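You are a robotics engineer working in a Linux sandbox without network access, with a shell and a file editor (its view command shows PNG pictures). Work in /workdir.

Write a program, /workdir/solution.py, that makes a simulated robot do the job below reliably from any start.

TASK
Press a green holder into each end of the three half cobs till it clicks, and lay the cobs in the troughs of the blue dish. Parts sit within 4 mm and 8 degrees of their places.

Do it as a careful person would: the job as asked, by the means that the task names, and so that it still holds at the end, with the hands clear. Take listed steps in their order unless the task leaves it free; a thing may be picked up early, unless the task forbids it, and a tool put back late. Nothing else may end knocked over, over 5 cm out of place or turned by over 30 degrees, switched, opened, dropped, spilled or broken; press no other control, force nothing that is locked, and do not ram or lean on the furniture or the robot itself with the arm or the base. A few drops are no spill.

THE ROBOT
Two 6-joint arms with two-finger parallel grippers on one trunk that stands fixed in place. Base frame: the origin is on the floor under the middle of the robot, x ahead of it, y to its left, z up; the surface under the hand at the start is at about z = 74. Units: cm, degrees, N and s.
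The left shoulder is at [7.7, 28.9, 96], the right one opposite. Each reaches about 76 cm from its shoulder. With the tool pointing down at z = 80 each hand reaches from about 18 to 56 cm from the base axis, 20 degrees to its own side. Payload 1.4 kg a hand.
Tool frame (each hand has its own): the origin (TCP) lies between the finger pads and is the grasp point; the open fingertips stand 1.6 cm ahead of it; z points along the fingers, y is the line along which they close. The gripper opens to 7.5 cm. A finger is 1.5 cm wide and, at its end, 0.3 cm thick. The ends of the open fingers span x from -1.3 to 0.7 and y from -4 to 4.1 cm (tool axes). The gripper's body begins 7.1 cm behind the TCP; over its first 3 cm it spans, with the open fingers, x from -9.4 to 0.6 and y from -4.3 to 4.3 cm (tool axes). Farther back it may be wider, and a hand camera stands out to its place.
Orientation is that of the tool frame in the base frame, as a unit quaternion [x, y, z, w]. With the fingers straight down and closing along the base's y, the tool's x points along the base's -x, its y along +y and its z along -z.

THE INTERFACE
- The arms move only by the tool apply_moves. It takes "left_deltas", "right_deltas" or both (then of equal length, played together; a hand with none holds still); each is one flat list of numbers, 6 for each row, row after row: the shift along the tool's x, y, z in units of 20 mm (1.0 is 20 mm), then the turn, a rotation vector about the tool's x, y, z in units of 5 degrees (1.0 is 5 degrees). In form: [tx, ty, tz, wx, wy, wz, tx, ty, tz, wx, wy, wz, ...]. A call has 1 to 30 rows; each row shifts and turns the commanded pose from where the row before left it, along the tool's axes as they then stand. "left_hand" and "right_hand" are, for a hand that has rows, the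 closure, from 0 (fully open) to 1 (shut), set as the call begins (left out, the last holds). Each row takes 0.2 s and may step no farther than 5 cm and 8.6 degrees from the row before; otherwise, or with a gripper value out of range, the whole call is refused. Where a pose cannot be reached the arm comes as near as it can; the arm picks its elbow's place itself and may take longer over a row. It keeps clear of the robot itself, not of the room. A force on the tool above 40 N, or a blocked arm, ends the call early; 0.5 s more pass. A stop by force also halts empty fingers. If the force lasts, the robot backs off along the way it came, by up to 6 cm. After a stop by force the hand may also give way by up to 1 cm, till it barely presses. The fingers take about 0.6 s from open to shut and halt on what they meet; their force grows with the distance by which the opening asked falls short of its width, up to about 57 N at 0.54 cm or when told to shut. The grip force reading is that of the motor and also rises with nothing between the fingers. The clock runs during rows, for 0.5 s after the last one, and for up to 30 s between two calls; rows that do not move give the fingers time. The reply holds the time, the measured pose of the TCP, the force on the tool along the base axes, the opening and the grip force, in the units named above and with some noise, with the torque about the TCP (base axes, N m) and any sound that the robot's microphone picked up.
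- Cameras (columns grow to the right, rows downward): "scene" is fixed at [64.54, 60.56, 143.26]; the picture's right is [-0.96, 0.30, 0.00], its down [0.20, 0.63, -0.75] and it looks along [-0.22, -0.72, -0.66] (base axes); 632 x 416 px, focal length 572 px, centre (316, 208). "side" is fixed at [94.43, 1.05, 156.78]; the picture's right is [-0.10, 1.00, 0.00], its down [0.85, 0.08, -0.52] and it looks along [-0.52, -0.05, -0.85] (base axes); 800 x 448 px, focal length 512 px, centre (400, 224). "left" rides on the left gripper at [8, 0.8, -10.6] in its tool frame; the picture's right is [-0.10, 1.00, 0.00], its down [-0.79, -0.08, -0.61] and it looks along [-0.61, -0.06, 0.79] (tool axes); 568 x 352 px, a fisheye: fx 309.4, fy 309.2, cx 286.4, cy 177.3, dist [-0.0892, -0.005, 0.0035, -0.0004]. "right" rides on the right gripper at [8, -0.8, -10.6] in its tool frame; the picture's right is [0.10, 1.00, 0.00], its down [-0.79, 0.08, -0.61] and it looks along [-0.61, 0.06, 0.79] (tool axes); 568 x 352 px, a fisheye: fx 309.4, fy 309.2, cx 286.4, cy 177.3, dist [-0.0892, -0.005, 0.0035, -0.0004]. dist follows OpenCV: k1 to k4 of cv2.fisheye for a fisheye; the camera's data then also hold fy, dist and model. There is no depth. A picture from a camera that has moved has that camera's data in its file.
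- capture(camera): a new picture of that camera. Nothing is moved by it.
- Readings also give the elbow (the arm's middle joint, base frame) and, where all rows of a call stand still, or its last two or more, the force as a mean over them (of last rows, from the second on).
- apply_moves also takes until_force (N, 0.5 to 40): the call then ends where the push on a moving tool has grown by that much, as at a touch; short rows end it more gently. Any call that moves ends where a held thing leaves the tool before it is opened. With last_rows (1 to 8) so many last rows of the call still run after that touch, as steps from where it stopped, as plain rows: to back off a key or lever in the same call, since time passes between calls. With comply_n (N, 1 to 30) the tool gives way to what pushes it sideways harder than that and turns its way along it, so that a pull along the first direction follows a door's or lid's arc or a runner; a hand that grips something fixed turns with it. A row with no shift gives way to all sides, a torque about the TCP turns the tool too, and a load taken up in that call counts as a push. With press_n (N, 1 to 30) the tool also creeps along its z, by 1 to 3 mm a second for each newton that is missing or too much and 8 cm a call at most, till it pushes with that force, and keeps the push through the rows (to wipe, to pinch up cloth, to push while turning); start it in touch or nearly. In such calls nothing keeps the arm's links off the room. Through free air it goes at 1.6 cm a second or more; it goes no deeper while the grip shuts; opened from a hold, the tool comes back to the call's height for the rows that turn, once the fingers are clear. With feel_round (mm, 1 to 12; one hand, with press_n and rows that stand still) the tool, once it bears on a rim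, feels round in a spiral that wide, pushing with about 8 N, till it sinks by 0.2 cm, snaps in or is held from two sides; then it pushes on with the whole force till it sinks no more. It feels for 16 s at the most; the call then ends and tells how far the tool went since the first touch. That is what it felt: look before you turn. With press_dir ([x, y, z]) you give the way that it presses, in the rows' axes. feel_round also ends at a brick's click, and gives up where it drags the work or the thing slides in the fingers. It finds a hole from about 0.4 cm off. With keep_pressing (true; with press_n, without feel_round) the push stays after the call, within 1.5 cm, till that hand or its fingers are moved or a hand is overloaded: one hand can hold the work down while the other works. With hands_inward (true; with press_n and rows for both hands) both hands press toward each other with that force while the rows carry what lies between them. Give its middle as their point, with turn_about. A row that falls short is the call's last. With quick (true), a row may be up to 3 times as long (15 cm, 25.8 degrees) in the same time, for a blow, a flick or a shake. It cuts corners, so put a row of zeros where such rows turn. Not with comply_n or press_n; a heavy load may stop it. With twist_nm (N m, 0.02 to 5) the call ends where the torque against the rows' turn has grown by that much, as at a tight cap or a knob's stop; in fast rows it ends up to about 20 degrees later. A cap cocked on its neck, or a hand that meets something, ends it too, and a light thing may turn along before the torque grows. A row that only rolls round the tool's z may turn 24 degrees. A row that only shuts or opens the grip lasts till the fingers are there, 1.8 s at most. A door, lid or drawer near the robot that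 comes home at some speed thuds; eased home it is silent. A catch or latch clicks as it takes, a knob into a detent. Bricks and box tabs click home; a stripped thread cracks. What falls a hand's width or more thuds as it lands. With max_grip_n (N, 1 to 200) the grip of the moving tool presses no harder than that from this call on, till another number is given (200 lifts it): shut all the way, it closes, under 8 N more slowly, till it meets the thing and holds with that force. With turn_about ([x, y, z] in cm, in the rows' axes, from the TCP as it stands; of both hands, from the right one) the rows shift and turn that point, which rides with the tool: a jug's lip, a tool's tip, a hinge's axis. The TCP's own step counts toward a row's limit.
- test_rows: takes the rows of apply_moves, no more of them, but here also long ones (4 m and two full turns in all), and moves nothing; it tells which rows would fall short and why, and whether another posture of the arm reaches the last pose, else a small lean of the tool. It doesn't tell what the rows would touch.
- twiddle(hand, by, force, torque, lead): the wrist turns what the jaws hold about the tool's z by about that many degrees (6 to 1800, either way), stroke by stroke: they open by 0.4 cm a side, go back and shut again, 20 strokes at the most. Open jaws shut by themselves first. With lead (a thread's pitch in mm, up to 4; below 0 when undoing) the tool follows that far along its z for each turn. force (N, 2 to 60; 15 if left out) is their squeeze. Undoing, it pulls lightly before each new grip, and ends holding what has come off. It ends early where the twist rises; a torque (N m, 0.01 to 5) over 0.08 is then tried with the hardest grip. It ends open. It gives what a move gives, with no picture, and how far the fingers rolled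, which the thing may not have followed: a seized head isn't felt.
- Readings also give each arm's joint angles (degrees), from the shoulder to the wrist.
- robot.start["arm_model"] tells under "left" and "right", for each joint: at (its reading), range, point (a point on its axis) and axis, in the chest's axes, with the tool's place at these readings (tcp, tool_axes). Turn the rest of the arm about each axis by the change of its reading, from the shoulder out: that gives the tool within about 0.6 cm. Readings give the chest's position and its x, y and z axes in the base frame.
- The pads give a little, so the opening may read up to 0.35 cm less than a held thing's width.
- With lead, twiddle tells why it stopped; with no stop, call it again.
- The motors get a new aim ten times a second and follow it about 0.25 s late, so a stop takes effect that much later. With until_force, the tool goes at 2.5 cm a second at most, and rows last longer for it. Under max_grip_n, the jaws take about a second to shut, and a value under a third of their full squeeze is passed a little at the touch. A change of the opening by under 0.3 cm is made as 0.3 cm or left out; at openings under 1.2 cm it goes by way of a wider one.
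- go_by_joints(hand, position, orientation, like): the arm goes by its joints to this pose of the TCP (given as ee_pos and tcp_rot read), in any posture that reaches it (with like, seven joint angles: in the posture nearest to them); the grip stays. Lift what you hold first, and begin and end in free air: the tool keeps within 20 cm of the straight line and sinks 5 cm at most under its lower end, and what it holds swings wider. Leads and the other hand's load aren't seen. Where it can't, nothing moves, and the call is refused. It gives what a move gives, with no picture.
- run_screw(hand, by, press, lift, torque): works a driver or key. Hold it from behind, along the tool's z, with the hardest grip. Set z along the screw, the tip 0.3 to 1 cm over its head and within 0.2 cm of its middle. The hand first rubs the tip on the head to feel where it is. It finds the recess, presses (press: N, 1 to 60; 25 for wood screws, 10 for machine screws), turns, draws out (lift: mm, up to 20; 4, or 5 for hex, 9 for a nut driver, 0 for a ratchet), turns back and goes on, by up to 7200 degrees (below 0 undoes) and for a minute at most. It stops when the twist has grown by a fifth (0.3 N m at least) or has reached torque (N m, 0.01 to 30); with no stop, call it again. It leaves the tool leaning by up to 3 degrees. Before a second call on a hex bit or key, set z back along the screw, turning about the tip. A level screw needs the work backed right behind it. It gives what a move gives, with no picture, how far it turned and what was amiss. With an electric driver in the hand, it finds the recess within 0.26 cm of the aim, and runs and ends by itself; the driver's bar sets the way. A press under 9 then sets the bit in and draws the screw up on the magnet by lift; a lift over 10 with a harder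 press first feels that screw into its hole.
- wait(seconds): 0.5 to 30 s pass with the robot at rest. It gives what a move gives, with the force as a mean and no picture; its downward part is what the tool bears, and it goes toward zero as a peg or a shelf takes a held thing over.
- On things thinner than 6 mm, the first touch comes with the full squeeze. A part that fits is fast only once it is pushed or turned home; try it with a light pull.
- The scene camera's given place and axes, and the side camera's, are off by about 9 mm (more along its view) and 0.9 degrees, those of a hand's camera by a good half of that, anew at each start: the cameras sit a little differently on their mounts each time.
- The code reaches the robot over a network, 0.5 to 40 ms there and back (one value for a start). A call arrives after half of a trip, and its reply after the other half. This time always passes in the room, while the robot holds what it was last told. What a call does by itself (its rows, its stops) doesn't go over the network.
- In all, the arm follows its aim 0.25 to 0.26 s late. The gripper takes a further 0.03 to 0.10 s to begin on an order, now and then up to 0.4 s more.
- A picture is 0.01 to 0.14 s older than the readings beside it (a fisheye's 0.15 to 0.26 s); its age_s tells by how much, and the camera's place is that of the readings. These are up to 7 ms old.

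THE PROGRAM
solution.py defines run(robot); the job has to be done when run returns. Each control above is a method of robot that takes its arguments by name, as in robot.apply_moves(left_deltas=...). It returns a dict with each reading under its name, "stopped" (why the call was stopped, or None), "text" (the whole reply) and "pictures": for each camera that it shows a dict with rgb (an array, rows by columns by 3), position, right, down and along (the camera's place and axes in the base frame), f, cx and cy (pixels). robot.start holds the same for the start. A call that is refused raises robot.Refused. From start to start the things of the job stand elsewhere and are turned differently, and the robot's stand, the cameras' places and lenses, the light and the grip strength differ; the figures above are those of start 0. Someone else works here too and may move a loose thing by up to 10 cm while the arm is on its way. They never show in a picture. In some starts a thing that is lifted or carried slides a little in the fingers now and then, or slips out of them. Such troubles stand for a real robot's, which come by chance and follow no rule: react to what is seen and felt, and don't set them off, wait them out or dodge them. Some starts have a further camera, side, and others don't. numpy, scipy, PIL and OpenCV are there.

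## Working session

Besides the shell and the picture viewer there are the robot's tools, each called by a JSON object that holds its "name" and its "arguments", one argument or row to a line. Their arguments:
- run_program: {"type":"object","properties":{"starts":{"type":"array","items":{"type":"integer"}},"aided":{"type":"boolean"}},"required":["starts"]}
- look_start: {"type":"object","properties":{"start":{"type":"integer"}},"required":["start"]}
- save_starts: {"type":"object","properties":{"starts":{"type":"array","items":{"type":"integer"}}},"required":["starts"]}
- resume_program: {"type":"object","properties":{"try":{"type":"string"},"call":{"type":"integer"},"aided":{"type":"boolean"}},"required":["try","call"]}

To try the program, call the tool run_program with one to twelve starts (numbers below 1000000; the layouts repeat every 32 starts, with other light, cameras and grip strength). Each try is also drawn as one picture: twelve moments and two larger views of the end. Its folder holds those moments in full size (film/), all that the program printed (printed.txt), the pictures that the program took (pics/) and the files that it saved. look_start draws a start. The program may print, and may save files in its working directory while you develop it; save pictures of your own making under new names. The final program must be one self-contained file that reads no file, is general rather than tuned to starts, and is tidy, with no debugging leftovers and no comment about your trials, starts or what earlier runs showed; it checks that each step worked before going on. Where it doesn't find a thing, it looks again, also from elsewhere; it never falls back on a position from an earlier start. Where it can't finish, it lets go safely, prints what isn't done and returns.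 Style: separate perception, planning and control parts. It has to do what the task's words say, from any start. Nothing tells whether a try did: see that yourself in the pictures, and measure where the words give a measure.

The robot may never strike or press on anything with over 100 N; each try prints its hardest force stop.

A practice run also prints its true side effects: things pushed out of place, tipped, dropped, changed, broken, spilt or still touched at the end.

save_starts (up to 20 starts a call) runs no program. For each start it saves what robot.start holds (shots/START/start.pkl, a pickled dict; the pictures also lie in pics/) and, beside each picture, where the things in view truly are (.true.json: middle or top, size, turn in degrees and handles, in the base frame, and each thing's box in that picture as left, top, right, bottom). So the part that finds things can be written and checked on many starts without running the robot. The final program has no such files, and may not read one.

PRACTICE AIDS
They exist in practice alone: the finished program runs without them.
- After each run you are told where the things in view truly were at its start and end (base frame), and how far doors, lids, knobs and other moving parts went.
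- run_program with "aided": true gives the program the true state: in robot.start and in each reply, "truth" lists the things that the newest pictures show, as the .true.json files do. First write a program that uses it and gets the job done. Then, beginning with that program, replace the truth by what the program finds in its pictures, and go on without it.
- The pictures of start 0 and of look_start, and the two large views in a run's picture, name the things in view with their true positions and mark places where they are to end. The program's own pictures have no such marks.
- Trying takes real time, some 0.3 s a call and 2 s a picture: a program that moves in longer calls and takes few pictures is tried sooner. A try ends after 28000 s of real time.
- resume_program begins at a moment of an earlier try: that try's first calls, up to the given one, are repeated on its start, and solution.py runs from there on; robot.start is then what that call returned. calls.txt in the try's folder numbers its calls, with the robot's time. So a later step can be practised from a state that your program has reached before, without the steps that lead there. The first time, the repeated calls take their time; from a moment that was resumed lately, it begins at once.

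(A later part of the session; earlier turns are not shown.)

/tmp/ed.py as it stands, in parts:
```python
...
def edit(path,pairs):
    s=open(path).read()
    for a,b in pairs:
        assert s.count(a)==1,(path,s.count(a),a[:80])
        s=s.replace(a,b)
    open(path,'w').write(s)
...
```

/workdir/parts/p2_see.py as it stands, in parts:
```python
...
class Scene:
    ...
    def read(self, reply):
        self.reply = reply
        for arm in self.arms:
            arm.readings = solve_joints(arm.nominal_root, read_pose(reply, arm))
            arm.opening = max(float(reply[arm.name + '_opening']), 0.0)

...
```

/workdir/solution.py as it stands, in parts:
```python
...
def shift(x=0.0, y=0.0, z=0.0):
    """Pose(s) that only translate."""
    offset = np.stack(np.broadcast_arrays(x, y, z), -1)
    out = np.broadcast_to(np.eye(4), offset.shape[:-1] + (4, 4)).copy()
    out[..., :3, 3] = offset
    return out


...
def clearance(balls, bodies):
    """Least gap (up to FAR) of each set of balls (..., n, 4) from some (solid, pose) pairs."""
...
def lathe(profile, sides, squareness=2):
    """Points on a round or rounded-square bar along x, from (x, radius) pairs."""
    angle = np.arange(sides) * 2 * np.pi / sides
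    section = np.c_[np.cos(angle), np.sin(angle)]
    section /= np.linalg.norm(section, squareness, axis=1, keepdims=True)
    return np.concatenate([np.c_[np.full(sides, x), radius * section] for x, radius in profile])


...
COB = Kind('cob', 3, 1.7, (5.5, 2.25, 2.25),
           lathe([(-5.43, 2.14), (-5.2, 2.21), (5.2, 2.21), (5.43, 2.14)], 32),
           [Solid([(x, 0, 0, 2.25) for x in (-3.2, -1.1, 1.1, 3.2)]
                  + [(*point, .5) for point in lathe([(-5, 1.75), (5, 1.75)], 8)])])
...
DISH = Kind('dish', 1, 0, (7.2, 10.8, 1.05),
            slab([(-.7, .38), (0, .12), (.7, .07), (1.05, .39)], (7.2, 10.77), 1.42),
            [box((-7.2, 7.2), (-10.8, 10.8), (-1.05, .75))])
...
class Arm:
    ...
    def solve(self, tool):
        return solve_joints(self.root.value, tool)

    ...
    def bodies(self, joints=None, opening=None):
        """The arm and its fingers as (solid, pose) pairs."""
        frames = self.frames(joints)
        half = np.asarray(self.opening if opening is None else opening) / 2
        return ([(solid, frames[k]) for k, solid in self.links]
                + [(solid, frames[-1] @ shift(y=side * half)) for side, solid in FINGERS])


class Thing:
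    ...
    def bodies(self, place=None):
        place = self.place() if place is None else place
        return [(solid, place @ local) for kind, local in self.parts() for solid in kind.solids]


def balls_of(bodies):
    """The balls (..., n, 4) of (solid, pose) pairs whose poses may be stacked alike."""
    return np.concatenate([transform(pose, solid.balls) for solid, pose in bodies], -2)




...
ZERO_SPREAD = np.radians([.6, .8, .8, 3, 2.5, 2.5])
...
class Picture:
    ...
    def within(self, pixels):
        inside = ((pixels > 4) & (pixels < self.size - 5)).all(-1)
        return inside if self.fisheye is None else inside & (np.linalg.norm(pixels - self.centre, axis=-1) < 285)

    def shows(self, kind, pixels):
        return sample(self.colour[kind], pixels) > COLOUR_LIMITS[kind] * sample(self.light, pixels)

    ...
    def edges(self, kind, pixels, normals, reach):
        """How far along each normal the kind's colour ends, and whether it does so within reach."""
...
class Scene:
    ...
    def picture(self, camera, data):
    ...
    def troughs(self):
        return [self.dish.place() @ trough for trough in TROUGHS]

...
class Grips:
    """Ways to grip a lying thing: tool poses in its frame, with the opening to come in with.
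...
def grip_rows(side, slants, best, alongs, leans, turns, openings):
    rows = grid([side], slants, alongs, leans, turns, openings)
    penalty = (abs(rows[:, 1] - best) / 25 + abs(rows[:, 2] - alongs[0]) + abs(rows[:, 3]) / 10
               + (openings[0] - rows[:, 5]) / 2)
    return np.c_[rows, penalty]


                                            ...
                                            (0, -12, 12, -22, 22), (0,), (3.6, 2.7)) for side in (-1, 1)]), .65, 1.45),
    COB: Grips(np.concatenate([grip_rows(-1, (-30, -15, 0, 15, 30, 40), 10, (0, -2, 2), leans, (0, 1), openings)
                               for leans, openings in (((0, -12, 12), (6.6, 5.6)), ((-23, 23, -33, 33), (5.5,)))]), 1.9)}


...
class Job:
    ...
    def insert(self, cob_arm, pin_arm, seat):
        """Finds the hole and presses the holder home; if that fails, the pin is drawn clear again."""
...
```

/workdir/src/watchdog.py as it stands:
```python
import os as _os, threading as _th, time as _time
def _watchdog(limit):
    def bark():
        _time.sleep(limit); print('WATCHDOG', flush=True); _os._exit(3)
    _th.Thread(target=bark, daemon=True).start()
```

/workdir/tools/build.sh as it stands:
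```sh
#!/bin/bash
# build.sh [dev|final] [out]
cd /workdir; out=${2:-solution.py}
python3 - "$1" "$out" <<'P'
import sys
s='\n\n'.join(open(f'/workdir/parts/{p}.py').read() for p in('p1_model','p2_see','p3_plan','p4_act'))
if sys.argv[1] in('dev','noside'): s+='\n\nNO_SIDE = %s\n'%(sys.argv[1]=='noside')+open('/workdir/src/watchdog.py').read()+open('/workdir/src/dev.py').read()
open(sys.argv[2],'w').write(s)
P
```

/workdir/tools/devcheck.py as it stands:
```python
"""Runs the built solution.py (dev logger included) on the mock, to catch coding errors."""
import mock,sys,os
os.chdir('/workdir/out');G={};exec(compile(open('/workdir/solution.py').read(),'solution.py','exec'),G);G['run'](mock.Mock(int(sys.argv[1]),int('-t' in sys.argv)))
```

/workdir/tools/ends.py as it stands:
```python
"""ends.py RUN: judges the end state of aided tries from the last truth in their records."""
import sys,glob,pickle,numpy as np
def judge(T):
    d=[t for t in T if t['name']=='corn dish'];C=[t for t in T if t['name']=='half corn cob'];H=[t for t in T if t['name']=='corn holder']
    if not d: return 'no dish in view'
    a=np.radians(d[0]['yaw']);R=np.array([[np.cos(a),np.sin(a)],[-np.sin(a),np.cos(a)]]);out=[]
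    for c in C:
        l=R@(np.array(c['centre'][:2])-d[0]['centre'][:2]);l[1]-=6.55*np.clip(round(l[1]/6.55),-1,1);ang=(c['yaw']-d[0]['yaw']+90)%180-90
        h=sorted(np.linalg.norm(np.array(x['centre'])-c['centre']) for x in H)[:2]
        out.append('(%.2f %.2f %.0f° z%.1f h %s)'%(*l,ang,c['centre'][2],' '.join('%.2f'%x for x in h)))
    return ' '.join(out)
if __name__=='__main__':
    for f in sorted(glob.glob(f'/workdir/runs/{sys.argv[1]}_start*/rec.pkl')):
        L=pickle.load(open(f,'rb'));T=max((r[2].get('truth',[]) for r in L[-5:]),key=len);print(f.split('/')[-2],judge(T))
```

```bash
cd /workdir/tools && export OMP_NUM_THREADS=1; python3 ends.py 031 | cut -c1-200; grep -c " lay " ../runs/031_*/log.txt | tr '\n' ' '; echo; grep "fits" ../runs/031_*/log.txt | cut -c13-; grep -l side ../runs/031_*/calls.txt | wc -l; echo; grep -v "push\|held\|attach" ../runs/031_start98/log.txt | cut -c1-170 | sed -n 1,75p
```

```text
031_start100 (-0.00 0.14 0° z77.0 h 6.22 6.22) (0.17 0.10 0° z76.9 h 6.15 6.29) (0.19 -0.02 0° z76.9 h 6.22 6.22)
031_start102 (0.13 0.05 0° z76.9 h 6.18 6.20) (0.08 0.06 0° z77.0 h 6.20 6.26) (0.11 0.13 0° z76.9 h 6.20 6.34)
031_start109 (0.13 0.05 0° z77.0 h 6.20 6.20) (0.10 0.10 0° z76.9 h 6.20 6.20) (0.17 0.06 0° z76.9 h 6.20 6.20)
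031_start110 (-0.11 -0.09 0° z77.0 h 6.21 6.21) (0.17 0.15 0° z77.0 h 6.21 6.21) (-0.05 0.04 0° z77.0 h 6.21 6.21)
031_start115 (-0.07 -0.07 0° z77.0 h 6.15 6.22) (-0.09 -0.17 0° z76.9 h 6.15 6.22) (-0.04 0.03 0° z76.9 h 6.22 6.22)
031_start116 (0.06 -0.04 0° z76.9 h 6.16 6.23) (0.07 0.07 0° z77.0 h 6.16 6.30) (0.02 -0.03 -1° z76.9 h 6.16 6.23)
031_start122 (0.04 0.04 -2° z77.0 h 6.19 6.19) (0.07 0.08 0° z76.9 h 6.17 6.24) (-0.04 -0.04 -1° z76.9 h 6.17 6.25)
031_start127 (0.10 0.05 0° z76.9 h 6.20 6.30) (-0.10 0.05 0° z76.9 h 6.20 6.20) (0.00 0.00 -1° z76.9 h 6.20 6.30)
031_start239 (0.18 -0.05 0° z77.0 h 6.17 6.24) (-0.03 0.19 0° z77.0 h 6.24 6.25) (0.08 0.07 0° z76.9 h 6.24 6.24)
031_start96 (0.07 -0.10 0° z76.9 h 6.16 6.23) (0.22 0.12 0° z76.9 h 6.09 6.23) (0.07 -0.07 0° z76.9 h 6.16 6.23)
031_start98 (-0.00 0.04 0° z77.0 h 6.22 6.29) (0.00 -0.04 0° z76.9 h 6.22 6.22) (0.00 0.00 0° z76.9 h 6.15 6.22)
031_start99 (-0.07 -0.07 2° z76.9 h 6.23 6.23) (-0.10 0.03 -1° z76.9 h 6.22 6.22) (-0.11 0.05 0° z77.0 h 6.16 6.22)
../runs/031_start100/log.txt:3 ../runs/031_start102/log.txt:4 ../runs/031_start109/log.txt:3 ../runs/031_start110/log.txt:3 ../runs/031_start115/log.txt:3 ../runs/031_start116/log.txt:6 ../runs/031_start122/log.txt:6 ../runs/031_start127/log.txt:3 ../runs/031_start239/log.txt:4 ../runs/031_start96/log.txt:4 ../runs/031_start98/log.txt:4 ../runs/031_start99/log.txt:3 
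start100/log.txt:   fits 0.22 0.10 0.05
start102/log.txt:   fits 0.02 0.06
start102/log.txt:   fits 0.04 0.06 0.06
start109/log.txt:   fits 0.17 0.08 0.10
start110/log.txt:   fits 0.18 0.07 0.06
start115/log.txt:   fits 0.05 0.11 0.07
start116/log.txt:   fits 0.15 0.09
start116/log.txt:   fits 0.11 0.02 0.12
start122/log.txt:   fits 0.09 0.04
start122/log.txt:   fits 0.07 0.07 0.01
start127/log.txt:   fits 0.12 0.03 0.08
start239/log.txt:   fits 0.15 0.04 0.10
start96/log.txt:   fits 0.14 0.06
start96/log.txt:   fits 0.18 0.05 0.06
start98/log.txt:   fits 0.02 0.01
start98/log.txt:   fits 0.03 0.03 0.05
start99/log.txt:   fits 0.10 0.20 0.09
0

1 t0 survey
   things d9[ 52. -11.] c10[42.  3.] c11[30. -9.] c12[56. 14.] h13[60. -2.]v1.8 h14[ 38. -16.]v2.9 h15[ 33. -28.]v0.1 h16[65.  5.]v1.0 h17[71. -2.]v1.0 h18[ 46. -27.]v1.1
43 t83 take R h13[60. -2.] slant25/open3.6/sc-0.9
   lying 44 holder m1.00 v1.90  true-est [ 0.29 -0.32  0.  ] 
Trouble: the right hand does not hold its holder
53 t102 recover
63 t112 take R h16[65.  5.] slant42/open3.6/sc-2.2
   lying 64 holder m1.00 v1.30  true-est [ 0.3  -0.39 -0.01] 
72 t126 carry R
   lying 82 holder m1.00 v1.32  true-est [ 0.1  -0.12 -0.  ] 
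83 t144 rake h17[71. -2.]
   lying 85 holder m0.98 v1.34  true-est [ 0.22 -0.2   0.  ] 
   lying 94 holder m1.00 v1.43  true-est [ 0.23 -0.46  0.  ] 
95 t176 rake h17[67.  1.]
   lying 98 holder m1.00 v1.46  true-est [ 0.19 -0.19  0.  ] 
   lying 108 holder m1.00 v1.48  true-est [ 0.15 -0.35 -0.  ] 
109 t213 take R h17[58. -1.] slant35/open3.6/sc1.8
   lying 110 holder m1.00 v1.50  true-est [ 0.16 -0.29 -0.  ] 
119 t230 carry R
   lying 127 holder m1.00 v1.52  true-est [ 0.29 -0.19 -0.  ] 
128 t245 rake h13[68. -5.]
   lying 130 holder m1.00 v0.89  true-est [ 0.27 -0.12  0.  ] 
   lying 139 holder m1.00 v0.92  true-est [ 0.28 -0.41 -0.  ] 
140 t272 take L h16[ 33. -21.] slant34/open4.0/sc2.9
   lying 142 holder m1.00 v1.32  true-est [ 0.1  -0.07 -0.  ] 
151 t294 take R c10[42.  3.] slant15/open6.6/sc3.2
   lying 153 cob m1.00   true-est [ 0.2  -0.14 -0.05] 
161 t314 press R L
   ! 182 heard: snap
187 t358 take L h17[49. 12.] slant20/open4.0/sc3.2
   lying 189 holder m1.00 v1.56  true-est [ 0.29 -0.24 -0.02] 
198 t375 press R L
   ! 221 heard: snap
226 t425 hunt
   things d9[ 52. -11.] c10[ 37. -14.] c11[30. -9.] h14[ 38. -16.]v4.6 h15[ 33. -28.]v1.2 h18[ 46. -27.]v1.8 h13[63. -8.]v3.1 c12[56. 14.] missing []
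231 t430 lay R
   lying 234 dish m0.86   true-est [ 0.2  -0.21 -0.07] 
   lying 243 cob m0.99   true-est [ 0.12 -0.32  0.01] misfit 0.12 0.6
244 t446 take R h14[ 38. -16.] slant0/open3.6/sc3.0
   lying 245 holder m0.98 v4.79  true-est [ 0.24 -0.23  0.01] 
252 t460 carry R
   lying 262 holder m0.98 v4.99  true-est [ 0.22 -0.05 -0.  ] 
263 t477 take R h15[ 33. -28.] slant0/open3.6/sc3.0
   lying 264 holder m0.98 v1.32  true-est [ 0.16 -0.07 -0.  ] 
273 t493 carry R
   lying 280 holder m1.00 v1.51  true-est [ 0.04 -0.07 -0.  ] 
281 t505 take L h15[ 33. -19.] slant27/open4.0/sc3.2
   lying 283 holder m1.00 v1.53  true-est [ 0.1  -0.03 -0.  ] 
293 t528 take R c11[30. -9.] slant15/open6.6/sc3.2
   lying 295 cob m1.00   true-est [ 0.23 -0.21 -0.05] 
302 t545 press R L
   ! 324 heard: snap
329 t590 hunt
   things c10[ 56. -16.] c11[54. -4.] h14[39.  1.]v5.1 h18[ 46. -27.]v1.9 h13[63. -8.]v4.3 c12[56. 14.] d9[ 51. -11.] missing []
332 t590 take L h14[39.  1.] slant20/open4.0/sc3.2
   lying 334 holder m1.00 v5.16  true-est [ 0.45 -0.2  -0.01] 
343 t609 press R L
   ! 365 heard: snap
370 t652 lay R
   lying 373 dish m0.87   true-est [ 0.31 -0.32 -0.03] 
   lying 383 cob m0.98   true-est [ 0.26 -0.3  -0.09] misfit 0.04 0.3
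384 t668 take R h18[ 46. -27.] slant0/open3.6/sc3.1
   lying 385 holder m0.98 v1.99  true-est [ 0.21 -0.22 -0.02] 
393 t682 carry R
   lying 403 holder m0.98 v2.15  true-est [ 0.39 -0.19 -0.  ] 
404 t701 take R h13[63. -8.] slant12/open3.6/sc-1.5
   lying 405 holder m1.00 v4.72  true-est [ 0.35 -0.44 -0.02] 
   settle 407 8 [-0.45 -0.1  -0.66] [0. 0. 0. 0. 0. 0.]
Trouble: something is in the way of the right hand
415 t717 recover
419 t719 take R h13[63. -8.] slant-25/open3.6/sc-1.4
   lying 422 holder m0.97 v5.16  true-est [ 0.23 -0.52 -0.02] 
431 t740 carry R
   settle 435 8 [0.11 0.2  0.46] [ 0.1  1.   1.2 -1.2  1.6 -0.6]
   lying 446 holder m0.95 v5.35  true-est [ 0.34 -0.21 -0.  ] 
```

```bash
cd /workdir/runs; for s in 116 122 96; do echo == $s; grep -n -A40 " lay " 031_start$s/log.txt | grep -v "push\|held\|attach\|holder\|heard\|press\|carry\|take . h" | cut -c1-150 | tail -32; done; sed -n 3,8p 031_start98/log.txt
```

```text
== 116
103:378 t623 lay R
104-378 t623 set_aside R
107-   lying 388 cob m0.99   true-est [0.37 0.15 0.06] misfit 19.37 62.3
108-389 t638 take R c12[44. -4.] slant42/open6.6/sc3.0
109-   lying 390 cob m0.90   true-est [0.36 0.17 0.05] misfit 19.37 62.0
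112:399 t651 lay R
114-   lying 402 dish m1.00   true-est [ 0.57  0.34 -0.02] 
115-   lying 410 cob m0.97   true-est [ 0.3   0.07 -0.1 ] misfit 0.28 0.7
116-411 t665 take L c10[57. 11.] slant30/open6.6/sc2.6
117-   lying 414 cob m1.00   true-est [0.25 0.26 0.02] misfit 0.51 0.3
118-   settle 418 8 [0.08 0.02 0.31] [ 0.3  1.   0.9 -1.3  1.  -0.1]
121:429 t693 lay L
123-   lying 432 dish m0.73   true-est [ 0.48  0.37 -0.03] 
124-   lying 448 cob m1.00   true-est [ 0.3   0.19 -0.  ] misfit 0.25 0.3
129-   settle 461 6 [-0.08 -0.05 -0.15] [-0.  -0.6  0.8 -0.5 -0.1  0. ]
131-473 t750 take R c11[45. 15.] slant30/open6.6/sc1.7
132-   lying 475 cob m1.00   true-est [ 0.45  0.24 -0.05] 
157:554 t885 lay R
158-554 t885 set_aside R
161-   lying 563 cob m0.98   true-est [0.18 0.24 0.05] misfit 20.64 43.3
162-564 t900 take L c11[44. -6.] slant42/open6.6/sc3.0
163-   lying 566 cob m0.98   true-est [0.21 0.26 0.04] misfit 20.66 43.1
166:574 t920 lay L
168-   lying 577 dish m0.71   true-est [ 0.44  0.42 -0.02] 
169-   lying 585 cob m0.98   true-est [ 0.43  0.23 -0.  ] misfit 0.10 0.3
170-586 t935 review
171-   fits 0.15 0.09
172-595 t947 hunt
173-   things d9[61.  6.] c10[57. 11.] c11[61.  6.] c12[66.  1.] missing []
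174-598 t947 review
175-   fits 0.11 0.02 0.12
176-Done.
== 122
87:314 t520 lay R
88-314 t520 set_aside R
91-   lying 322 cob m0.99   true-est [0.25 0.46 0.06] misfit 21.37 70.3
92-323 t534 take R c12[ 44. -11.] slant42/open5.6/sc2.7
93-   lying 325 cob m0.99   true-est [0.13 0.51 0.05] misfit 21.30 70.0
96:334 t548 lay R
98-   lying 337 dish m1.00   true-est [ 0.13  0.67 -0.02] 
99-   lying 347 cob m0.98   true-est [ 0.07  0.45 -0.1 ] misfit 0.27 0.3
110-382 t619 take L c11[48. 18.] slant15/open6.6/sc3.2
111-   lying 383 cob m1.00   true-est [ 0.09  0.49 -0.06] 
136:466 t754 lay L
137-466 t754 set_aside L
140-   lying 476 cob m1.00   true-est [0.11 0.69 0.05] misfit 14.89 34.8
141-477 t770 take L c11[40.  5.] slant30/open6.6/sc2.9
142-   lying 478 cob m1.00   true-est [0.1  0.73 0.05] misfit 14.89 34.7
145:485 t780 lay L
147-   lying 489 dish m0.92   true-est [ 0.26  0.6  -0.02] 
148-   lying 501 cob m0.99   true-est [ 0.1  0.6 -0. ] misfit 0.14 0.7
149-502 t802 review
150-   fits 0.09 0.04
151-511 t817 hunt
152-   things d9[60.  3.] c11[60.  3.] c12[65. -2.] c10[56.  8.] missing []
153-514 t817 take R c10[56.  8.] slant42/open6.6/sc2.4
154-   lying 515 cob m1.00   true-est [ 0.15  0.64 -0.1 ] misfit 0.31 0.6
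155-   settle 521 8 [0.18 0.15 0.19] [ 0.2  0.6  1.3 -0.  -0.1 -0. ]
158:532 t842 lay R
160-   lying 535 dish m1.00   true-est [ 0.26  0.63 -0.05] 
161-   settle 537 6 [ 0.   -0.01 -0.13] [ 0.1 -0.3  0.5 -0.6  0.  -0.3]
162-   lying 548 cob m1.00   true-est [ 0.16  0.62 -0.1 ] misfit 0.03 0.3
163-549 t860 review
164-   fits 0.07 0.07 0.01
165-Done.
== 96
38:160 t273 lay R
40-   lying 163 dish m0.91   true-est [-0.15  0.51 -0.08] 
41-   lying 171 cob m0.93   true-est [-0.21  0.35  0.  ] misfit 0.06 0.0
50-194 t321 recover
56-218 t356 take R c11[ 29. -11.] slant15/open6.6/sc3.2
57-   lying 219 cob m1.00   true-est [-0.22  0.4  -0.04] 
--
82:300 t486 lay R
84-   lying 303 dish m0.76   true-est [-0.19  0.49 -0.07] 
85-   lying 316 cob m0.99   true-est [-0.19  0.47 -0.09] misfit 0.04 0.3
96-352 t565 take L c12[54. 15.] slant15/open6.6/sc3.2
97-   lying 353 cob m0.99   true-est [-0.26  0.36 -0.05] 
122:432 t694 lay L
124-   lying 437 dish m0.92   true-est [-0.22  0.41 -0.06] 
125-   settle 439 6 [-0.09  0.05 -0.15] [ 0.2  0.5 -1.3  1.1 -0.2 -0.1]
126-   settle 446 8 [-0.   -0.02  0.39] [ 0.3  1.  -0.6 -1.2 -0.3 -0.2]
127-   lying 457 cob m0.99   true-est [-0.22  0.38 -0.1 ] misfit 0.37 0.6
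128-458 t729 review
129-   fits 0.14 0.06
130-467 t745 hunt
131-   things d9[ 53. -10.] c10[ 57. -15.] c11[ 52. -10.] c12[48. -5.] missing []
132-470 t745 take R c12[48. -5.] slant15/open6.6/sc2.3
133-   lying 471 cob m1.00   true-est [-0.24  0.32 -0.09] misfit 0.33 0.5
134-   settle 475 6 [0.07 0.06 0.25] [ 0.1  1.   0.1 -0.5 -0.   0.1]
137:484 t766 lay R
139-   lying 487 dish m0.95   true-est [-0.18  0.34 -0.1 ] 
140-   lying 505 cob m0.99   true-est [-0.24  0.37 -0.1 ] misfit 0.04 0.3
141-506 t788 review
142-   fits 0.18 0.05 0.06
143-Done.
43 t83 take R h13[60. -2.] slant25/open3.6/sc-0.9
   lying 44 holder m1.00 v1.90  true-est [ 0.29 -0.32  0.  ] 
   attach [0.06 1.5 ] t25.1 w1.42 lean-22 tip0.24
Trouble: the right hand does not hold its holder
53 t102 recover
63 t112 take R h16[65.  5.] slant42/open3.6/sc-2.2
```

```bash
cd /workdir && cp -r parts src/parts_v8 && tools/build.sh final /tmp/final.py && awk 'length>120{print FILENAME": "FNR": "length": "$0}' parts/*.py; python3 -m pyflakes /tmp/final.py 2>&1 | head; python3 - <<'E'
import ast,re
s=open('/tmp/final.py').read();t=ast.parse(s)
names=[n.name for n in ast.walk(t) if isinstance(n,(ast.FunctionDef,ast.ClassDef))]+[x.id for n in t.body if isinstance(n,ast.Assign) for g in n.targets for x in ast.walk(g) if isinstance(x,ast.Name)]+[n.attr for n in ast.walk(t) if isinstance(n,ast.Attribute) and isinstance(n.ctx,ast.Store)]
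print('used once:',sorted({n for n in names if len(re.findall(r'\b'+n+r'\b',s))<2}))
E
```

```text
parts/p2_see.py: 138: 123:         """Pixel of the hole near the origin of a cob's end face, which is this pose's y-z plane; None if there is none."""
parts/p2_see.py: 143: 121:         ring = np.array([np.roll(smooth, way.round().astype(int), (0, 1)) for way in lathe([(0, .45 / cell)], 8)[:, 1:]])
parts/p2_see.py: 149: 131:         dark = np.maximum((smooth[best] + 2 * around[best]) / 3 - light, 0) * (np.linalg.norm(across - across[best], axis=-1) < .3)
parts/p2_see.py: 417: 126:         """Finds where a hand's camera sits: first the shift at which the open fingertips stand out best, then their edges."""
parts/p2_see.py: 438: 123:         score = (picture.shows(DISH, pixels) & picture.within(pixels)) @ weights - ((errors / ZERO_SPREAD) ** 2).sum(1) / 2
parts/p2_see.py: 674: 121:         """Refines everything by the pictures, drops those of the things that they do not bear out; gives the matches."""
parts/p3_plan.py: 63: 121:                                for leans, openings in (((0, -12, 12), (6.6, 5.6)), ((-23, 23, -33, 33), (5.5,)))]), 1.9)}
parts/p3_plan.py: 108: 125:         return [(solid, trough @ local) for trough in self.scene.troughs() for kind, local in parts for solid in kind.solids]
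parts/p3_plan.py: 270: 125:         swept = [body for pull in lane[::-2] for body in holder.bodies(pull @ place) + arm.bodies(arm.solve(pull @ tool), 0)]
parts/p3_plan.py: 278: 123:         return [thing for thing in movable if thing not in holders and clearance(balls_of(thing.bodies()), self.lanes) < 1]
parts/p3_plan.py: 288: 126:         apart = np.min([np.linalg.norm(point - waiting_point, axis=-1) for point in reaching for waiting_point in waiting], 0)
parts/p3_plan.py: 510: 124:     return shift(*touched.T) @ turns @ shift(*-points.T), tilt / 20 + (abs(roll) - 90) / 25 + .2 * contact ** 2 + 3 * on_top
python3.13: No module named pyflakes
used once: []
```

```bash
cd /workdir && python3 - <<'E'
import sys
sys.path.insert(0,'/workdir/tools'); from ed import *
edit(P2,[('''"""Pixel of the hole near the origin of a cob's end face, which is this pose's y-z plane; None if there is none."""''',
'''"""Pixel of the hole near the middle of a cob's end face, this pose's y-z plane; None if there is none."""'''),
("""        ring = np.array([np.roll(smooth, way.round().astype(int), (0, 1)) for way in lathe([(0, .45 / cell)], 8)[:, 1:]])
""","""        circle = lathe([(0, .45 / cell)], 8)[:, 1:].round().astype(int)
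        ring = np.array([np.roll(smooth, way, (0, 1)) for way in circle])
"""),
("""        dark = np.maximum((smooth[best] + 2 * around[best]) / 3 - light, 0) * (np.linalg.norm(across - across[best], axis=-1) < .3)
""","""        near = np.linalg.norm(across - across[best], axis=-1) < .3
        dark = np.maximum((smooth[best] + 2 * around[best]) / 3 - light, 0) * near
"""),
('''"""Finds where a hand's camera sits: first the shift at which the open fingertips stand out best, then their edges."""''',
'''"""Finds where a hand's camera sits: by where the open fingertips stand out best, then by their edges."""'''),
("""        score = (picture.shows(DISH, pixels) & picture.within(pixels)) @ weights - ((errors / ZERO_SPREAD) ** 2).sum(1) / 2
""","""        blue = picture.shows(DISH, pixels) & picture.within(pixels)
        score = blue @ weights - ((errors / ZERO_SPREAD) ** 2).sum(1) / 2
"""),
('''"""Refines everything by the pictures, drops those of the things that they do not bear out; gives the matches."""''',
'''"""Refines everything by the pictures, drops those things that they do not bear out; gives the matches."""''')])
edit(P3,[("""    COB: Grips(np.concatenate([grip_rows(-1, (-30, -15, 0, 15, 30, 40), 10, (0, -2, 2), leans, (0, 1), openings)
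                               for leans, openings in (((0, -12, 12), (6.6, 5.6)), ((-23, 23, -33, 33), (5.5,)))]), 1.9)}
""","""    COB: Grips(np.concatenate([grip_rows(-1, (-30, -15, 0, 15, 30, 40), 10, (0, -2, 2), leans, (0, 1), widths)
                               for leans, widths in (((0, -12, 12), (6.6, 5.6)), ((-23, 23, -33, 33), (5.5,)))]), 1.9)}
"""),
("""        return [(solid, trough @ local) for trough in self.scene.troughs() for kind, local in parts for solid in kind.solids]
""","""        return [(solid, trough @ local) for trough in self.scene.troughs()
                for kind, local in parts for solid in kind.solids]
"""),
("""        swept = [body for pull in lane[::-2] for body in holder.bodies(pull @ place) + arm.bodies(arm.solve(pull @ tool), 0)]
""","""        swept = [body for pull in lane[::-2]
                 for body in holder.bodies(pull @ place) + arm.bodies(arm.solve(pull @ tool), 0)]
"""),
("""        return [thing for thing in movable if thing not in holders and clearance(balls_of(thing.bodies()), self.lanes) < 1]
""","""        return [thing for thing in movable
                if thing not in holders and clearance(balls_of(thing.bodies()), self.lanes) < 1]
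"""),
("""        apart = np.min([np.linalg.norm(point - waiting_point, axis=-1) for point in reaching for waiting_point in waiting], 0)
""","""        apart = np.min([np.linalg.norm(first - second, axis=-1) for first in reaching for second in waiting], 0)
"""),
("""    return shift(*touched.T) @ turns @ shift(*-points.T), tilt / 20 + (abs(roll) - 90) / 25 + .2 * contact ** 2 + 3 * on_top
""","""    penalty = tilt / 20 + (abs(roll) - 90) / 25 + .2 * contact ** 2 + 3 * on_top
    return shift(*touched.T) @ turns @ shift(*-points.T), penalty
""")])
E
awk 'length>120{print FILENAME": "FNR": "length}' parts/*.py; tools/build.sh final && cd tools && export OMP_NUM_THREADS=1 OPENBLAS_NUM_THREADS=1; (timeout 400 python3 devcheck.py 15 > /tmp/d1.txt 2>&1 & timeout 400 python3 devcheck.py 6 > /tmp/d2.txt 2>&1; wait); tail -n 8 /tmp/d1.txt /tmp/d2.txt | cut -c1-200; grep -n -i "truth\|open(\|trial\|start [0-9]\|debug" ../solution.py; ls ../runs/031_start96
```

```text
==> /tmp/d1.txt <==
Done.

==> /tmp/d2.txt <==
Trouble: the holder slid off the cob
Trouble: the holder did not click in
Trouble: the holder slid off the cob
Trouble: the holder did not click in
Done.
calls.txt
film
film.png
log.txt
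pics
printed.txt
rec.pkl
solution.py
```

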